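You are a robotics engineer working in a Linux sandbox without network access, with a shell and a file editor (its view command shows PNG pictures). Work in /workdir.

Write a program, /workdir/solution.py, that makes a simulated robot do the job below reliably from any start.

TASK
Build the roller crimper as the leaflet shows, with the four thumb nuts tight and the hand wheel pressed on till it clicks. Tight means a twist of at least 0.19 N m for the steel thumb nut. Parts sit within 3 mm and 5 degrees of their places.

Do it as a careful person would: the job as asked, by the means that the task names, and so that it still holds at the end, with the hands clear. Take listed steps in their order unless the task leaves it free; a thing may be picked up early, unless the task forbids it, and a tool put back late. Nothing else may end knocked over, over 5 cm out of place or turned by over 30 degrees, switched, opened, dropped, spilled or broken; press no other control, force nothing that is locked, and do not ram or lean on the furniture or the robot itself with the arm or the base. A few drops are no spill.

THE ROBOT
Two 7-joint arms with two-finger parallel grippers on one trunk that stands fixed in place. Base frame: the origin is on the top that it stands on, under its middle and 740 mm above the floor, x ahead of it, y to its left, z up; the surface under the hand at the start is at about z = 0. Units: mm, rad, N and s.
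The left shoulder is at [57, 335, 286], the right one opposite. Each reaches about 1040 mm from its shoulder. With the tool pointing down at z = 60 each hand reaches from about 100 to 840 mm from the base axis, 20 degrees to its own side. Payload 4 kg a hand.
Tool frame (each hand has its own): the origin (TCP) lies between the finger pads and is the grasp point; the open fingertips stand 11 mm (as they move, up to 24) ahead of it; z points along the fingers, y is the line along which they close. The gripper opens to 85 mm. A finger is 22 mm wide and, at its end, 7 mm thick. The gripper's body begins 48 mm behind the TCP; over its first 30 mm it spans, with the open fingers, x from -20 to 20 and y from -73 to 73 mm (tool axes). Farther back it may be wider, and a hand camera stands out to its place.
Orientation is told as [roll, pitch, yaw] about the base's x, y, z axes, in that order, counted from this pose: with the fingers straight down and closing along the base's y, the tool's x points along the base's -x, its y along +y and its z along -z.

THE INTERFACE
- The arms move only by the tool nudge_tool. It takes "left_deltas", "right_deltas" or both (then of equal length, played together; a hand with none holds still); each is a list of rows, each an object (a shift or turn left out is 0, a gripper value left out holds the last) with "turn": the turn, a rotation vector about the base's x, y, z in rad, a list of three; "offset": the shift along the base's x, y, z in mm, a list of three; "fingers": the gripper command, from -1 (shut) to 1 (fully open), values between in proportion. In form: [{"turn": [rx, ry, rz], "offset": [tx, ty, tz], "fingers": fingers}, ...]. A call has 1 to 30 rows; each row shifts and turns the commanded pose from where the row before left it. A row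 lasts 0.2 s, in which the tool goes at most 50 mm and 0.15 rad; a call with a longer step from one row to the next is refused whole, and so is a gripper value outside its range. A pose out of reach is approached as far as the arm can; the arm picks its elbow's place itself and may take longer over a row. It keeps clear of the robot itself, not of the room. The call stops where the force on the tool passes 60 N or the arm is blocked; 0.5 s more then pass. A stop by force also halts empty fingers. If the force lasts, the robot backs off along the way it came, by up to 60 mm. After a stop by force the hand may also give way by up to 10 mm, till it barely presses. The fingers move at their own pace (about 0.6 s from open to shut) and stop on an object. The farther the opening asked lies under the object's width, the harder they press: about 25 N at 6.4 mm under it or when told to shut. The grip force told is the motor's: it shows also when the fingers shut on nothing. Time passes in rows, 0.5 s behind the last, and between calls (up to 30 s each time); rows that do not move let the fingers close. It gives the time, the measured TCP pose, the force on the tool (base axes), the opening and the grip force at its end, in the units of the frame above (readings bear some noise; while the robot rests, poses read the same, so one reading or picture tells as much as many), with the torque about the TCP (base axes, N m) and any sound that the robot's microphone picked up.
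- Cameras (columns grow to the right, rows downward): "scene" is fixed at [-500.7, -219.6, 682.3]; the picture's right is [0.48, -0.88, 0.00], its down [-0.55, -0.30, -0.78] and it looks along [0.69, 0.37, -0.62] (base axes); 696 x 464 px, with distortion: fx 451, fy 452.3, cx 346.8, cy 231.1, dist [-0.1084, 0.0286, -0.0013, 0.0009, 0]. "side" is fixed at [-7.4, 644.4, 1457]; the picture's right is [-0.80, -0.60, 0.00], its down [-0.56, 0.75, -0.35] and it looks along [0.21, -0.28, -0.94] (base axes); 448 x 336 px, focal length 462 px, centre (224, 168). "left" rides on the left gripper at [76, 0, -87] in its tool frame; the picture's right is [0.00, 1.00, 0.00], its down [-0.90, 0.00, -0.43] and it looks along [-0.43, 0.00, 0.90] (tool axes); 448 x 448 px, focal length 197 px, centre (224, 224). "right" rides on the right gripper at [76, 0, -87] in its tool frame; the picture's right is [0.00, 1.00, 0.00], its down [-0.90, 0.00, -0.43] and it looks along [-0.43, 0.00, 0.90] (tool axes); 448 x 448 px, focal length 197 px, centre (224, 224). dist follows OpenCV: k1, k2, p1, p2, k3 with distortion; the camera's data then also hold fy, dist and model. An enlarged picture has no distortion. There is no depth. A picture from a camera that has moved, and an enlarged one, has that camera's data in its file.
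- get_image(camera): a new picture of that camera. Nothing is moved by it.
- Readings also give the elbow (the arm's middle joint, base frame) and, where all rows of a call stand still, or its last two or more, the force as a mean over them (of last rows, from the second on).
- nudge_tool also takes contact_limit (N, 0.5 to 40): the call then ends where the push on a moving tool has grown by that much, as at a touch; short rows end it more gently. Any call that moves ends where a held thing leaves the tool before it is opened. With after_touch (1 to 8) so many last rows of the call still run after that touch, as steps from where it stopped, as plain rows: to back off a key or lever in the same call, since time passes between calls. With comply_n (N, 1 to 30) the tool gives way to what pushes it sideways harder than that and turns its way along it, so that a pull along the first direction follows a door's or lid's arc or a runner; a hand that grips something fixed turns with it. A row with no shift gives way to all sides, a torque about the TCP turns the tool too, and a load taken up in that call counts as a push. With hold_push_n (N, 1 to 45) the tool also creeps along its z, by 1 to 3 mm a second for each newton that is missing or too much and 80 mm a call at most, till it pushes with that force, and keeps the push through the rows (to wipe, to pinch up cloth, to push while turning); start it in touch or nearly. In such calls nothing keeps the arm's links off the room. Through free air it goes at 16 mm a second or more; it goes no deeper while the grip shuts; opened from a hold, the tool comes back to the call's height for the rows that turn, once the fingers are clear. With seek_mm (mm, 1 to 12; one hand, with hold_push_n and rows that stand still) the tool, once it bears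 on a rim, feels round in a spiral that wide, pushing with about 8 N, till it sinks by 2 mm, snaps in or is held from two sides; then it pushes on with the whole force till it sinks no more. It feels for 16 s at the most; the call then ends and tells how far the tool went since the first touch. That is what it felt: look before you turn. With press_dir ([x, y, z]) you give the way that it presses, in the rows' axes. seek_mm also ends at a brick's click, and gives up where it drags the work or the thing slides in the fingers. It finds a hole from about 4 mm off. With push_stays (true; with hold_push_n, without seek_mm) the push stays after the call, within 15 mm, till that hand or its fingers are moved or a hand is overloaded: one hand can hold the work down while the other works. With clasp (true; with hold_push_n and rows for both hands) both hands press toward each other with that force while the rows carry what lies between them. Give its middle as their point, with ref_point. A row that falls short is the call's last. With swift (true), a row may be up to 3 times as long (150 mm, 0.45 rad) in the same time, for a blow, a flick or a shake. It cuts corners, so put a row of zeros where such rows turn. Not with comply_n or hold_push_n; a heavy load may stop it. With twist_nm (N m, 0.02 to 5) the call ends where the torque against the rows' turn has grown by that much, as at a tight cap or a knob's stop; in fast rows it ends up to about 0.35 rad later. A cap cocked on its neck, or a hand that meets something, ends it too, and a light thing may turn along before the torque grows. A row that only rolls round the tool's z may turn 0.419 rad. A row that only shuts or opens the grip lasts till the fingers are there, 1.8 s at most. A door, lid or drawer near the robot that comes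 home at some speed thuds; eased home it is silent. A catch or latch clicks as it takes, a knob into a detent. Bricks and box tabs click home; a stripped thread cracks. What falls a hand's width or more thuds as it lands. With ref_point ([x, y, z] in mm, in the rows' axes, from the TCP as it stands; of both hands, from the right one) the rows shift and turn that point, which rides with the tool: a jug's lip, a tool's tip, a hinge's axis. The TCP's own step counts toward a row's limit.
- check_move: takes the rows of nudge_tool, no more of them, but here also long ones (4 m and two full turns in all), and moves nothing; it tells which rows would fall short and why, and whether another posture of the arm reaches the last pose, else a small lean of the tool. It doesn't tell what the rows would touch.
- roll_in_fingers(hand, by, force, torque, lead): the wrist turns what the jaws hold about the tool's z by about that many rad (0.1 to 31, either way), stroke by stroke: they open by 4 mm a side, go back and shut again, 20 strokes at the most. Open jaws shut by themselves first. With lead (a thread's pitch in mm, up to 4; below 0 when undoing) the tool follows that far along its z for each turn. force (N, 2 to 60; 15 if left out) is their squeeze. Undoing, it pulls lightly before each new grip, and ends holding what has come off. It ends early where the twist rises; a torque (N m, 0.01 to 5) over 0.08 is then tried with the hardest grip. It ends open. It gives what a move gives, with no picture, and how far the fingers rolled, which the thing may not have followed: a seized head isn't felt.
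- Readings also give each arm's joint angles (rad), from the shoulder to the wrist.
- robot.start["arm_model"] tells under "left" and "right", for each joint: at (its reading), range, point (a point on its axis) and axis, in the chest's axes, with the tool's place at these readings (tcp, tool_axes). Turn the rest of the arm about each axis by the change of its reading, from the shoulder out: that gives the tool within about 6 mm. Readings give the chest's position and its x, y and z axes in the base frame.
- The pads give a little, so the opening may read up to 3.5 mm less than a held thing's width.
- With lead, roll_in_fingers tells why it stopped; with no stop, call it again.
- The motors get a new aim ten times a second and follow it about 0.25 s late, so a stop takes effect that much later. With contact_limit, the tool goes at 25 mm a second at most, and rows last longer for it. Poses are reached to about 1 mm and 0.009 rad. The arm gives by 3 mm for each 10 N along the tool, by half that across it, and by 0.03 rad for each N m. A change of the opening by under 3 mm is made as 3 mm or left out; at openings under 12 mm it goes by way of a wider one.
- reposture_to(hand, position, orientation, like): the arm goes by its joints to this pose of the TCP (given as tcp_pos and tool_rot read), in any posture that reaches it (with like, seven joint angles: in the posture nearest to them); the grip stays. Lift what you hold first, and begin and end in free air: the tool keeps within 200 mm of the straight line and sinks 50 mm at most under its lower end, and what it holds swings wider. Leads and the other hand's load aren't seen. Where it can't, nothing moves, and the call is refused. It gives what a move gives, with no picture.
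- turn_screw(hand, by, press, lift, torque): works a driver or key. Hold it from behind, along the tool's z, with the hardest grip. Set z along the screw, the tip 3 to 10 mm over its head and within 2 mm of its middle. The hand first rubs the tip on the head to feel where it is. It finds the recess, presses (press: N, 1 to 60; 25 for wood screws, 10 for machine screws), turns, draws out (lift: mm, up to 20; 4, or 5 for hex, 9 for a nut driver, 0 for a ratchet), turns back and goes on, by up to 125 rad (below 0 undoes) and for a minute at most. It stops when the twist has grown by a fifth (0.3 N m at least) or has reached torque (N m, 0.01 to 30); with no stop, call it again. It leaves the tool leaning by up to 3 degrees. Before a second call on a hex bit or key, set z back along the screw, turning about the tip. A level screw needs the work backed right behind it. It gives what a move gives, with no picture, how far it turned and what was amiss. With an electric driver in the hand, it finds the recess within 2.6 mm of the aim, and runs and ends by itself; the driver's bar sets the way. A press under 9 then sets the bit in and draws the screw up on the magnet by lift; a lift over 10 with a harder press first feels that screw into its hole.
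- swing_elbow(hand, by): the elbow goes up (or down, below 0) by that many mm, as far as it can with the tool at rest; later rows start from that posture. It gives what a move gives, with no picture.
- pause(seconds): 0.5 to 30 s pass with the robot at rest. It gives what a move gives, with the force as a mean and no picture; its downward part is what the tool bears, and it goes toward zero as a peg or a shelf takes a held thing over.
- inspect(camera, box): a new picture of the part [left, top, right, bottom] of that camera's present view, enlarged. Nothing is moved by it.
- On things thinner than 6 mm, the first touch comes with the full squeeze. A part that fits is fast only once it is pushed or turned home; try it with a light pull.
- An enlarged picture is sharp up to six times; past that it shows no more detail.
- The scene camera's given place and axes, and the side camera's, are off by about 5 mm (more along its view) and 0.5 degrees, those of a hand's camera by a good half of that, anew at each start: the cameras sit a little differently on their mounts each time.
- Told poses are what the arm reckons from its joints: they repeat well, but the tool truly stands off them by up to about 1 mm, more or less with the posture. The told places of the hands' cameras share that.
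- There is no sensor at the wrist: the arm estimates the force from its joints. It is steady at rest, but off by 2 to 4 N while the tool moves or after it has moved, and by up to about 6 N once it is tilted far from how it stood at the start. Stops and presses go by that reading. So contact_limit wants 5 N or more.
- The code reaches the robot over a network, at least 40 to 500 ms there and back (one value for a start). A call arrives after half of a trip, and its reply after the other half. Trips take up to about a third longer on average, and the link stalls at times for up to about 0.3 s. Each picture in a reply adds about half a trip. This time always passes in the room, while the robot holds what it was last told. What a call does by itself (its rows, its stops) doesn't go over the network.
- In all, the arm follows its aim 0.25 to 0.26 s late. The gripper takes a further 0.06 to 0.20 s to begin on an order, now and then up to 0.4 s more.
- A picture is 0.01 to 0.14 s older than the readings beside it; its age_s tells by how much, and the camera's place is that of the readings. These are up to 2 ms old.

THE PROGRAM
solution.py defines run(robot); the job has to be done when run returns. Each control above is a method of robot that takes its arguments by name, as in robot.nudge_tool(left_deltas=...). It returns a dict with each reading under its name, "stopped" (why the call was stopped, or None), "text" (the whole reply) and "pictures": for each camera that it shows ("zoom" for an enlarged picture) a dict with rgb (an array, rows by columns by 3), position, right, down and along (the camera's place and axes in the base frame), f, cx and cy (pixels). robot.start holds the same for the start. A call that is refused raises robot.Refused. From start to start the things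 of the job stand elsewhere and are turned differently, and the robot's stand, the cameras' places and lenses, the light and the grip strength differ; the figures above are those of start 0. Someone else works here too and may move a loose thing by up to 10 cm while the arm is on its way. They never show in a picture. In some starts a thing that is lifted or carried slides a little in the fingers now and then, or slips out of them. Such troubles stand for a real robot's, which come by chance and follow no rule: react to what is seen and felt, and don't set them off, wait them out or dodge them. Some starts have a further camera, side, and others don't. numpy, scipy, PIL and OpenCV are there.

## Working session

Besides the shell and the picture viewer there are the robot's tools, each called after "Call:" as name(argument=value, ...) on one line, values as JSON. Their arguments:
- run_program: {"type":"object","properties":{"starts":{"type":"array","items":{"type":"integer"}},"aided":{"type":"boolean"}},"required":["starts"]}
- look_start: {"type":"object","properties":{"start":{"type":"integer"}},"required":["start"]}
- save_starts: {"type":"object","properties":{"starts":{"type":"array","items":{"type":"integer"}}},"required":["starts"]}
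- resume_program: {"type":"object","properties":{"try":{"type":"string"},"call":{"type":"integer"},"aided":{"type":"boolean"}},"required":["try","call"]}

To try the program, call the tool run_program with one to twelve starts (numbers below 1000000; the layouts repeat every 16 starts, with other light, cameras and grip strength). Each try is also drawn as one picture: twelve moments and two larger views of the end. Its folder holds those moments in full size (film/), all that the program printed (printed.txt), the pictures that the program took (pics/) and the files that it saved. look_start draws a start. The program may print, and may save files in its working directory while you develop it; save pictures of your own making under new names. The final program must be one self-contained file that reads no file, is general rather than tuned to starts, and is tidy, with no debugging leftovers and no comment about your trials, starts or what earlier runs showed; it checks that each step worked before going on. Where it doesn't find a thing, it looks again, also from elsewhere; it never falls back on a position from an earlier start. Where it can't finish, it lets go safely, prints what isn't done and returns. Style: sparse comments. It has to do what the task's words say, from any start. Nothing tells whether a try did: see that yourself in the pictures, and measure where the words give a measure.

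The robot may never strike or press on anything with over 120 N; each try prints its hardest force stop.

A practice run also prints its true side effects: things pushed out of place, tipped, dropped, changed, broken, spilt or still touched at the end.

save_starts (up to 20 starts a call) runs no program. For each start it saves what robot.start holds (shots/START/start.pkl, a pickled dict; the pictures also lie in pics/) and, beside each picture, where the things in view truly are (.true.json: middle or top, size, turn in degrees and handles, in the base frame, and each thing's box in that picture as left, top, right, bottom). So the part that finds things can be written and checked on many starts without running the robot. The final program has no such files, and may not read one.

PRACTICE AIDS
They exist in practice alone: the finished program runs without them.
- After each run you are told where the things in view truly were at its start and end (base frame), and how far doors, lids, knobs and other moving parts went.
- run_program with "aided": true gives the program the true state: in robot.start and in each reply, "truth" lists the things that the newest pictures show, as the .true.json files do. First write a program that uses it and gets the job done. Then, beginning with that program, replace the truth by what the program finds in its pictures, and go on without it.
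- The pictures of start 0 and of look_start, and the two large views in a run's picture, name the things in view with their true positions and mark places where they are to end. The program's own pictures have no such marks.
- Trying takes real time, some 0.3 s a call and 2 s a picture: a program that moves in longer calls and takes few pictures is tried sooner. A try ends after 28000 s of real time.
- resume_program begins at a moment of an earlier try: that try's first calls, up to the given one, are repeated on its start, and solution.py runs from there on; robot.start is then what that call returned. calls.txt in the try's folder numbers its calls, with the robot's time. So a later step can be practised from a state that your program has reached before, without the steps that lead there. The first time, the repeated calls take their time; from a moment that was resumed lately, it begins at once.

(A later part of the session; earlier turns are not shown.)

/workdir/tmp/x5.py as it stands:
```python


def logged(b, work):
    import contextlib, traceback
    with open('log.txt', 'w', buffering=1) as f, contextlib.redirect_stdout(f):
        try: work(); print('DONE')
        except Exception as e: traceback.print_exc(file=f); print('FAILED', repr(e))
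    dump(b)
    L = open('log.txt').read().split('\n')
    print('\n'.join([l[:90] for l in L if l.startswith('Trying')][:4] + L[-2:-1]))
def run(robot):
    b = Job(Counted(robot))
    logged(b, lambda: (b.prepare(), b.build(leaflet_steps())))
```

```bash
cd /workdir && ls -la . src tmp && wc -l src/*.py && cat build.sh resume.sh
```

```text
.:
total 120
drwxr-xr-x  8 agent agent  4096 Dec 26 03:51 .
drwxr-xr-x 22 root  root   4096 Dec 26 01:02 ..
-rwxr-xr-x  1 agent agent   178 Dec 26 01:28 build.sh
drwxr-xr-x  2 agent agent  4096 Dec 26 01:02 pics
-rwxr-xr-x  1 agent agent   379 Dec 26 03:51 resume.sh
drwxr-xr-x 43 agent agent  4096 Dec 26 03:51 runs
drwxr-xr-x 38 agent agent  4096 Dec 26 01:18 shots
-rw-r--r--  1 agent agent 74299 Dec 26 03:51 solution.py
drwxr-xr-x  2 agent agent  4096 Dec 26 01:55 src
drwxr-xr-x  3 agent agent  4096 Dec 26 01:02 start0
drwxr-xr-x  3 agent agent  4096 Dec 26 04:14 tmp

src:
total 100
drwxr-xr-x 2 agent agent  4096 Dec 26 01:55 .
drwxr-xr-x 8 agent agent  4096 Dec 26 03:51 ..
-rw-r--r-- 1 agent agent  8342 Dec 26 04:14 10_base.py
-rw-r--r-- 1 agent agent  6908 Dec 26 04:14 20_parts.py
-rw-r--r-- 1 agent agent 15928 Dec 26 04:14 30_vision.py
-rw-r--r-- 1 agent agent 10302 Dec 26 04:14 40_find.py
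-rw-r--r-- 1 agent agent  6983 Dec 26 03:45 50_arm.py
-rw-r--r-- 1 agent agent  6329 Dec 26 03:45 60_bench.py
-rw-r--r-- 1 agent agent  3159 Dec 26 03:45 65_survey.py
-rw-r--r-- 1 agent agent 11868 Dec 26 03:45 70_handle.py
-rw-r--r-- 1 agent agent  9062 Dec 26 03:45 80_job.py

tmp:
total 16836
drwxr-xr-x 3 agent agent    4096 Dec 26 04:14 .
drwxr-xr-x 8 agent agent    4096 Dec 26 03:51 ..
-rw-r--r-- 1 agent agent   18116 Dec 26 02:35 _state.py
-rw-r--r-- 1 agent agent 1440781 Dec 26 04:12 a.png
-rw-r--r-- 1 agent agent 1251144 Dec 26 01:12 b.png
-rw-r--r-- 1 agent agent    3709 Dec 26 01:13 ba.py
-rw-r--r-- 1 agent agent 2454476 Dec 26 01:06 c.png
-rw-r--r-- 1 agent agent    3744 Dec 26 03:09 cache0.pkl
-rw-r--r-- 1 agent agent    3744 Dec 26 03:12 cache1.pkl
-rw-r--r-- 1 agent agent    3561 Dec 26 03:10 cache10.pkl
-rw-r--r-- 1 agent agent    3744 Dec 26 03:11 cache11.pkl
-rw-r--r-- 1 agent agent    3744 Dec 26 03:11 cache12.pkl
-rw-r--r-- 1 agent agent    3744 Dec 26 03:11 cache13.pkl
-rw-r--r-- 1 agent agent    3744 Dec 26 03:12 cache14.pkl
-rw-r--r-- 1 agent agent    3744 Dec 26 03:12 cache15.pkl
-rw-r--r-- 1 agent agent    3550 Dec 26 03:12 cache2.pkl
-rw-r--r-- 1 agent agent    3744 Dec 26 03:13 cache3.pkl
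-rw-r--r-- 1 agent agent    3744 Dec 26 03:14 cache4.pkl
-rw-r--r-- 1 agent agent    3548 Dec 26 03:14 cache5.pkl
-rw-r--r-- 1 agent agent    3744 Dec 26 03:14 cache6.pkl
-rw-r--r-- 1 agent agent    3744 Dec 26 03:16 cache7.pkl
-rw-r--r-- 1 agent agent    3744 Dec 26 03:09 cache8.pkl
-rw-r--r-- 1 agent agent    3744 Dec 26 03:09 cache9.pkl
-rw-r--r-- 1 agent agent    2438 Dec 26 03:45 dbg.py
-rw-r--r-- 1 agent agent    2536 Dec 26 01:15 dev.py
-rw-r--r-- 1 agent agent    3019 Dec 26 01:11 devbot.py
-rw-r--r-- 1 agent agent    3089 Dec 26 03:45 e1.py
-rw-r--r-- 1 agent agent   13797 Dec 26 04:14 e2.py
-rw-r--r-- 1 agent agent     347 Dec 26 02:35 ed.py
-rw-r--r-- 1 agent agent     556 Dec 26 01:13 g.py
-rw-r--r-- 1 agent agent    1757 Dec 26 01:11 kin.py
-rw-r--r-- 1 agent agent    1133 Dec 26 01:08 lay.py
-rw-r--r-- 1 agent agent    2285 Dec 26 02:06 lib.py
-rw-r--r-- 1 agent agent     594 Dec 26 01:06 m.py
-rw-r--r-- 1 agent agent     982 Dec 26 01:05 mont.py
-rw-r--r-- 1 agent agent    1371 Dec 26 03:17 p1.py
-rw-r--r-- 1 agent agent    1454 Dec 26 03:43 p2.py
-rw-r--r-- 1 agent agent      99 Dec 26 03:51 quick.py
-rw-r--r-- 1 agent agent     354 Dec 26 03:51 s1.txt
-rw-r--r-- 1 agent agent     451 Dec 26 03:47 s2.txt
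-rw-r--r-- 1 agent agent 1960360 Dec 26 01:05 scene0.png
-rw-r--r-- 1 agent agent 1972357 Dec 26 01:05 scene1.png
-rw-r--r-- 1 agent agent 1923262 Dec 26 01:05 scene2.png
-rw-r--r-- 1 agent agent 1908008 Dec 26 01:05 scene3.png
-rw-r--r-- 1 agent agent 1983685 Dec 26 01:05 side0.png
-rw-r--r-- 1 agent agent 2040751 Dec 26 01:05 side1.png
-rw-r--r-- 1 agent agent    4916 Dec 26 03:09 sim.py
drwxr-xr-x 2 agent agent    4096 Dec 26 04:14 src_v1
-rw-r--r-- 1 agent agent     362 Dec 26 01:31 t1.py
-rw-r--r-- 1 agent agent    1109 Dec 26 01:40 t2.py
-rw-r--r-- 1 agent agent    1295 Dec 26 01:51 t3.py
-rw-r--r-- 1 agent agent    1585 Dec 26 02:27 t4.py
-rw-r--r-- 1 agent agent    1110 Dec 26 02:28 t5.py
-rw-r--r-- 1 agent agent     636 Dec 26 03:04 t6.py
-rw-r--r-- 1 agent agent    1437 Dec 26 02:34 t7.py
-rw-r--r-- 1 agent agent     301 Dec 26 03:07 t8.py
-rw-r--r-- 1 agent agent    1618 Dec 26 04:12 t9.py
-rw-r--r-- 1 agent agent     360 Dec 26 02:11 v.py
-rw-r--r-- 1 agent agent     440 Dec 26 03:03 v2.py
-rw-r--r-- 1 agent agent     335 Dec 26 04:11 v3.py
-rw-r--r-- 1 agent agent     479 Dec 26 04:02 v4.py
-rw-r--r-- 1 agent agent    1843 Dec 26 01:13 vis0.py
-rw-r--r-- 1 agent agent     813 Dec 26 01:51 x0.py
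-rw-r--r-- 1 agent agent     971 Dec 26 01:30 x1.py
-rw-r--r-- 1 agent agent    2383 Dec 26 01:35 x2.py
-rw-r--r-- 1 agent agent    1718 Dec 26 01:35 x3.py
-rw-r--r-- 1 agent agent     711 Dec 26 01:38 x4.py
-rw-r--r-- 1 agent agent     501 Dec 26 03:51 x5.py
-rw-r--r-- 1 agent agent     248 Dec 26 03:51 x6.py
-rw-r--r-- 1 agent agent     242 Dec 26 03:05 x7.py
-rw-r--r-- 1 agent agent     387 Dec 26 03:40 x8.py
  236 src/10_base.py
  160 src/20_parts.py
  309 src/30_vision.py
  184 src/40_find.py
  148 src/50_arm.py
  130 src/60_bench.py
   62 src/65_survey.py
  234 src/70_handle.py
  187 src/80_job.py
 1650 total
#!/bin/bash
# usage: build.sh [dev files appended]
cd /workdir; cat src/*.py "$@" > solution.py; python3 -c "compile(open('solution.py').read(),'s','exec')" && wc -l solution.py
#!/bin/bash
# usage: resume.sh run call devfile   -> embeds saved state
cd /workdir; python3 - "$1" "$2" > tmp/_state.py <<'EOP'
import pickle,sys
print("\nCALL = %s\nSTATE = pickle.loads(bytes.fromhex('%s'))"%(sys.argv[2],pickle.dumps(pickle.load(open(f'runs/{sys.argv[1]}/states.pkl','rb'))[int(sys.argv[2])]).hex()))
EOP
./build.sh tmp/dbg.py tmp/_state.py tmp/x5.py "${@:3}"
```

```bash
cd /workdir && cat src/10_base.py src/20_parts.py
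```

```text
"""Builds the roller crimper of the leaflet with two arms and their hand cameras.

Poses are 4 x 4 matrices in mm. The plate's frame has its origin on the table under the middle of
the four studs, x toward the hand wheel's end and y toward the leaflet.
"""
import itertools
from collections import namedtuple
from dataclasses import dataclass
from functools import cached_property

import cv2
import numpy as np
from scipy.sparse.csgraph import dijkstra
from scipy.spatial.transform import Rotation

inv = np.linalg.inv
norm = np.linalg.norm
EX, EY, EZ = np.eye(3)


class Trouble(Exception):
    """A step did not work."""


class Dropped(Trouble):
    """The held part has left the fingers."""


class Lost(Trouble):
    """A part is nowhere to be seen, or out of reach."""


# ---------------------------------------------------------------- geometry

def pose(p=(0, 0, 0), R=np.eye(3)):
    T = np.eye(4)
    T[:3, :3], T[:3, 3] = R, p
    return T


def shift(x=0., y=0., z=0.):
    return pose((x, y, z))


def turn(vector):
    return pose(R=cv2.Rodrigues(np.array(vector, float))[0])


def twist(x):
    return pose(x[:3]) @ turn(x[3:])


def rotvec(T):
    return Rotation.from_matrix(T[:3, :3]).as_rotvec()


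def heading(T):
    return np.arctan2(T[1, 0], T[0, 0])


def carry(T, points):
    return np.asarray(points, float) @ T[:3, :3].T + T[:3, 3]


def unit(v):
    return v / np.maximum(norm(v, axis=-1, keepdims=True), 1e-9)


def ramp(v, low, high):
    return np.clip((v - low) / (high - low), 0, 1)


def about(point, T):
    """The motion T with its turn taken about a point."""
    return pose(point) @ T @ pose(-np.asarray(point))


def gap(A, B):
    """Distance and angle between two poses."""
    return norm(A[:3, 3] - B[:3, 3]), norm(rotvec(A @ inv(B)))


def blend(A, B, k):
    R = turn(k * rotvec(B @ inv(A)))[:3, :3] @ A[:3, :3]
    return pose(A[:3, 3] + k * (B[:3, 3] - A[:3, 3]), R)


def grid(*axes):
    return np.stack(np.meshgrid(*axes, indexing='ij'), -1).reshape(-1, len(axes)).astype(float)


# A solid is (pose, half sizes, radius of the edges along its z): a box or a cylinder.

def box(centre, half, radius=0.):
    return pose(centre), np.array(half, float), radius


def rod(a, b, radius):
    a, b = np.array(a, float), np.array(b, float)
    z = unit(b - a)
    x = unit(np.cross(EY if abs(z[1]) < .9 else EX, z))
    T = pose((a + b) / 2, np.column_stack([x, np.cross(z, x), z]))
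    return T, np.array([radius, radius, norm(b - a) / 2]), radius


def moved(T, solids):
    return [(T @ S, half, radius) for S, half, radius in solids]


def distance(solids, points):
    """Signed distance from each point to the nearest solid."""
    nearest = np.full(len(points), 1e3)
    for T, half, radius in solids:
        q = np.abs((points - T[:3, 3]) @ T[:3, :3]) - half
        x, y, z = q[:, 0] + radius, q[:, 1] + radius, q[:, 2]
        side = np.hypot(np.maximum(x, 0), np.maximum(y, 0)) + np.minimum(np.maximum(x, y), 0) - radius
        d = np.hypot(np.maximum(side, 0), np.maximum(z, 0)) + np.minimum(np.maximum(side, z), 0)
        nearest = np.minimum(nearest, d)
    return nearest


def hidden(solids, eye, points, grow=0.):
    """Which points have a solid between them and the eye."""
    out = np.zeros(len(points), bool)
    for T, half, radius in solids:
        o, d = (eye - T[:3, 3]) @ T[:3, :3], (points - eye) @ T[:3, :3] + 1e-9
        a, b = (-half - grow - o) / d, (half + grow - o) / d
        near, far = np.minimum(a, b), np.maximum(a, b)
        near, far = np.maximum(near.max(1), 0), np.minimum(far.min(1), 1)
        hit = near < far
        if radius:
            k = np.clip(-(d[:, :2] @ o[:2]) / (d[:, :2] ** 2).sum(1), near, far)
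            hit &= norm(o[:2] + k[:, None] * d[:, :2], axis=1) < radius + grow
        out |= hit
    return out


def crossing(a, b, c, d):
    """Where the lines a-b and c-d come closest, and how far apart they are there."""
    s, t = np.linalg.lstsq(np.c_[b - a, c - d], c - a, rcond=None)[0]
    p, q = a + s * (b - a), c + t * (d - c)
    return (p + q) / 2, norm(p - q)


def hull_points(solid, grow=0.):
    T, half, radius = solid
    if not radius:
        return carry(T, grid(*[(-h, h) for h in half + grow]))
    angles, r, h = np.arange(16) * np.pi / 8, radius + grow, half[2] + grow
    return carry(T, [(r * np.cos(a), r * np.sin(a), z) for a in angles for z in (-h, h)])


def beads(solids):
    """Spheres (x, y, z, r) that fill the solids."""
    out = []
    for T, half, radius in solids:
        r = radius if radius and half[2] > radius / 3 else min(half.min(), 14)
        spans = np.maximum(half - r, 0)
        points = grid(*[np.linspace(-s, s, int(np.ceil(2 * s / max(r, 6) - .15)) + 1) if s > 1 else [0]
                        for s in spans])
        out.append(np.c_[carry(T, points), np.full(len(points), r)])
    return np.vstack(out) if out else np.zeros((0, 4))


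# ---------------------------------------------------------------- the robot's build

DOWN = pose(R=np.diag([-1., 1, -1]))
UPPER_ARM, FOREARM, WRIST = 420.8, 314.3, 309.5
SHOULDERS = {'left': np.array([60, 330, 285.8]), 'right': np.array([60, -330, 285.8])}
JOINT_SIGNS = {'left': np.array([-1, 1, 1, 1, 1, 1, 1]), 'right': np.array([1, 1, -1, 1, -1, 1, -1])}
JOINT_LIMITS = np.array([2.95, 2.1, 3, 2.47, 2, 1.98, 2.8])
LENS = pose((76.4, 0, -86.8), np.column_stack([EY, unit(np.array([-.9028, 0, -.43])),
                                               unit(np.array([-.43, 0, .9028]))]))
FOCAL, PIXELS = 196.6, 448
POST = [rod((0, 0, 0), (0, 0, 92), 49), box((-18, 0, 101), (96, 31, 14)), rod((-82, 0, 88), (-82, 0, 128), 33),
        rod((0, 0, 110), (-170, 0, 730), 19), rod((-168, 0, 720), (-168, 0, 890), 23),
        box((-130, 0, 850), (70, 110, 65))]


def column(side):
    x, y, z = SHOULDERS[side]
    return [rod((x, y, 0), (x, y, z + 45), 47), box((x - 40, y, 45), (18, 30, 45))]


def fingertip(width):
    """How far the fingertips stand ahead of the TCP."""
    return np.interp(width, [0, 17, 30, 42, 53, 64, 75, 85], [24, 24.3, 23.6, 22.4, 20.6, 18.1, 14.8, 11])


def fingers(width):
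    tip, w = fingertip(width), width / 2
    solids = [box((0, 0, -76), (20, 42, 28))]
    for s in (-1, 1):
        solids += [box((0, s * (w + 3.5), tip - 19), (11, 3.5, 19)), box((0, s * (w + 8), tip - 25), (9, 5.5, 19)),
                   box((0, s * (w + 16), tip - 52), (14, 16, 11)),
                   box((0, s * (46 + .13 * width), -68), (14, 19, 24))]
        root, end = np.array([0, 13.2 * s, -77.5]), np.array([0, s * (w + 7.7), tip - 44.5])
        solids.append((pose((root + end) / 2, np.column_stack([EX, np.cross(unit(end - root), EX), unit(end - root)])),
                       np.array([19.5, 6, norm(end - root) / 2 + 6]), 0))
    return solids


def gripper(width):
    return fingers(width) + [
        rod((0, 0, -102), (0, 0, -178), 38), box((-42, 0, -101), (13, 13, 19)), box((80, 0, -99), (19, 14, 19)),
        box((52, 0, -114), (16, 9, 9)), rod((0, 0, -140), (0, 0, -355), 46), box((52, 0, -172), (28, 46, 24))]


def joints(side, T):
    """Joint angles for a tool pose with the elbow up, or None out of reach."""
    w = T[:3, 3] - WRIST * T[:3, 2] - SHOULDERS[side]
    bend = (w @ w - UPPER_ARM ** 2 - FOREARM ** 2) / (2 * UPPER_ARM * FOREARM)
    if abs(bend) > .95:
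        return None
    q1, q4 = np.arctan2(w[1], w[0]), np.arccos(bend)
    q2 = np.arctan2(norm(w[:2]), w[2]) - np.arctan2(FOREARM * np.sin(q4), UPPER_ARM + FOREARM * bend)
    M = inv(turn(q1 * EZ) @ turn((q2 + q4) * EY)) @ T
    s = 1 if M[0, 2] >= 0 else -1
    return np.array([q1, q2, 0, q4, np.arctan2(s * M[1, 2], s * M[0, 2]), s * np.arccos(np.clip(M[2, 2], -1, 1)),
                     np.arctan2(-s * M[2, 1], s * M[2, 0])])


def in_reach(q):
    return q is not None and (np.abs(q) <= JOINT_LIMITS).all()


def chain(side, q):
    """Elbow and tool pose at these joint angles."""
    A = pose(SHOULDERS[side]) @ turn(q[0] * EZ) @ turn(q[1] * EY) @ turn(q[2] * EZ) @ shift(z=UPPER_ARM)
    B = A @ turn(q[3] * EY) @ shift(z=FOREARM) @ turn(q[4] * EZ) @ turn(q[5] * EY)
    return A[:3, 3], B @ turn((q[6] + np.pi) * EZ) @ shift(z=WRIST)


def links(side, elbow, T):
    wrist = T[:3, 3] - WRIST * T[:3, 2]
    return [rod(SHOULDERS[side], elbow + 45 * unit(elbow - SHOULDERS[side]), 55), rod(elbow, wrist, 50)]


# ---------------------------------------------------------------- the kit

PLATE_TOP, STUD_TOP, PIN_TOP, STUB_END = 10., 122., 24., 156.
STUDS = [(x, y) for x in (-122, 122) for y in (-25, 25)]
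PINS = [(-70, -54), (70, -54), (-50, 45), (50, 45)]
PLATE = [box((0, 0, PLATE_TOP / 2), (145, 75, PLATE_TOP / 2))] + \
        [rod((x, y, 0), (x, y, STUD_TOP), 3) for x, y in STUDS] + [rod((x, y, 0), (x, y, PIN_TOP), 3) for x, y in PINS]
LEAFLET_SIZE, LEAFLET_SLOPE = (420, 297), np.radians(60)
TILTS = (0, .1, -.1, .2, -.2, .3, -.3, .4, -.4, .6, -.6, .8, -.8)


@dataclass(frozen=True)
class Kind:
    """A kind of part, about its middle: x is the length or the lying axis, z is up as it is fitted.

    rest is the height of its middle as it is laid out; bite is how far the fingertips go below its top.
    """
    name: str
    count: int
    form: str
    size: tuple
    colour: str
    rest: float
    bite: float
    holes: tuple = ()
    bore: float = 3.6
    grooves: tuple = ()

    @property
    def half(self):
        return np.array(self.size) / 2

    @property
    def axis(self):
        return EZ if self.form == 'ring' else EX

    def solids(self):
        x, y, z = self.half
        if self.form == 'bar':
            return [box((0, 0, 0), self.half)]
        if self.form == 'ring':
            return [rod((0, 0, -z), (0, 0, z), x)]
        return [rod((a, 0, 0), (b, 0, 0), r) for a, b, r in self.sections()]

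    def symmetries(self):
        count = 18 if self.form == 'ring' else 1 if self is DRIVE or self is WHEEL else 2
        return [turn(2 * np.pi * i / count * EZ) for i in range(count)]

    def depth(self, direction):
        """How far its surface is from its middle in one of its own directions."""
        k = np.arange(0, 120, .05)
        return k[np.argmax(distance(self.solids()[:1], k[:, None] * direction) > -.01)]

    def face(self, up):
        """Of its own directions that can point up while it rests, the nearest to this one."""
        if self.form == 'bar':
            return np.sign(up) * (np.arange(3) == np.abs(up).argmax())
        along = up @ self.axis
        return np.sign(along) * self.axis if abs(along) > .7 else unit(up - along * self.axis)

    def turns(self, up):
        """How many quarter turns in the hand set it the right way up, when this direction points up."""
        x, y, z = self.face(up)
        if self.form in ('roller', 'wheel'):
            return int(abs(x) > .5)
        return 0 if z > .5 else 2 if z < -.5 or (abs(y) > .5 and self.size[0] > 70) else 1

    def laid(self, T, level=0., up=None):
        """The pose nearest to T in which it rests on a level."""
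        up = self.face(T[2, :3] if up is None else up)
        now = T[:3, :3] @ up
        R = turn(np.arccos(np.clip(now[2], -1, 1)) * unit(np.cross(now, EZ))) @ pose(R=T[:3, :3])
        return shift(*T[:2, 3], level + self.depth(-up)) @ R

    def outline(self, eye):
        return part_outline(self, eye)

    def sections(self):
        x, y, _ = self.half
        if self.form == 'wheel':
            return [(-x, x, y)]
        shaft = [(x, 136, 5), (136, 145, 8), (145, STUB_END, 5)] if self.colour == 'gold' else [(x, 136, 5)]
        return [(-x, x, y), (-136, -x, 5)] + shaft


LOWER = Kind('lower bearing block', 2, 'bar', (70, 18, 26), 'black', 13, 12.5, (-25, 25), grooves=(1,))
DOUBLE = Kind('double bearing block', 2, 'bar', (70, 18, 30), 'white', 15, 11.5, (-25, 25), grooves=(1, -1))
CAP = Kind('bearing cap', 2, 'bar', (70, 18, 28), 'red', 14, 10.5, (-25, 25), grooves=(-1,))
TABLE = Kind('feed table', 1, 'bar', (200, 36, 40), 'wood', 20, 12, (-70, 70), 4.4)
STOP = Kind('depth stop', 1, 'bar', (160, 18, 52), 'blue', 26, 16, (-50, 50), 4.6)
BUSH = Kind('spring bush', 4, 'ring', (16, 16, 16), 'yellow', 8, 13, (0,))
NUT = Kind('thumb nut', 4, 'ring', (25, 25, 14), 'steel', 7, 11.5, (0,), 3.3)
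PLAIN = Kind('plain roller', 1, 'roller', (220, 30.5, 30.5), 'steel', 23.3, 23)
DRIVE = Kind('drive roller', 1, 'roller', (220, 30.5, 30.5), 'gold', 23.3, 23)
WHEEL = Kind('hand wheel', 1, 'wheel', (23.6, 46.2, 46.2), 'black', 30.3, 33)
KINDS = [DRIVE, PLAIN, TABLE, STOP, WHEEL, DOUBLE, LOWER, CAP, NUT, BUSH]


@dataclass(eq=False)
class Part:
    kind: Kind
    pose: np.ndarray
    score: float = 1.
    askew: bool = False

    @property
    def upright(self):
        return not self.askew and not self.kind.turns(self.pose[2, :3])

    def solids(self):
        return moved(self.pose, self.kind.solids())

    def cradle(self):
        half = (60, 22, 7) if self.kind.form == 'roller' else (19, 25, 7)
        return moved(self.pose, [box((0, 0, 7 - self.kind.rest), half)])[0]

    def overlaps(self, other):
        if gap(self.pose, other.pose)[0] > self.kind.half[0] + other.kind.half[0] + 20:
            return False
        spheres = beads(other.solids()[:1])
        return (distance(self.solids()[:1], spheres[:, :3]) - spheres[:, 3]).min() < -1


def closing_lines(kind, up):
    """Directions in the part's frame along which the fingers could close on it."""
    if kind.form == 'bar':
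        lines = [*np.eye(3), *-np.eye(3)]
    else:
        along = abs(up @ kind.axis)
        side = unit(np.cross(up, kind.axis)) if along < .99 else EY
        count = 24 if along > .7 else 2
        lines = [carry(turn(2 * np.pi * i / count * kind.axis), side) for i in range(count)] + [kind.axis, -kind.axis]
    return [y for y in lines if kind.depth(y) < 36 and abs(y @ up) < .72]


def grasps(part):
    """Ways to hold a part: (tool pose in its frame, width, cost, whether it can be given a useful quarter turn)."""
    kind, up = part.kind, part.pose[2, :3]
    for y in closing_lines(kind, up):
        z = unit(up - y * (y @ up))
        x = np.cross(y, z)
        frame, width, top = pose(R=np.column_stack([x, y, z])), 2 * kind.depth(y), kind.depth(z)
        low = top - kind.bite if part.upright else -3 if part.askew else max(top - 22, 2.5 - top)
        cost = 2 * (width > 60) + 4 * abs(y @ up)
        for tilt, along in itertools.product(TILTS, (0, 12, -12) if kind.depth(x) > 50 else (0,)):
            s, c = np.sin(tilt), np.cos(tilt)
            tip = shift(along - 16 * s * c, 0, low + 11 * abs(s))
            yield frame @ tip @ leaning(tilt, width), width, cost + 3 * abs(tilt) + .2 * abs(along), False
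        for side, tilt in itertools.product((1, -1), (.55, .7, .87, 1.02)):
            if not part.askew and kind.turns(side * x) < kind.turns(up):
                tip = shift(side * (11 * np.cos(tilt) - min(kind.depth(x) - 2, 12)), 0,
                            11 * np.sin(tilt) - min(top - 2, 12))
                yield frame @ tip @ leaning(side * tilt, width), width, cost + 3 * abs(tilt - .78), True


def leaning(tilt, width):
    """The tool with its fingertips at the origin, tilted about the line along which they close."""
    return DOWN @ turn(tilt * EY) @ shift(z=-fingertip(width))
```

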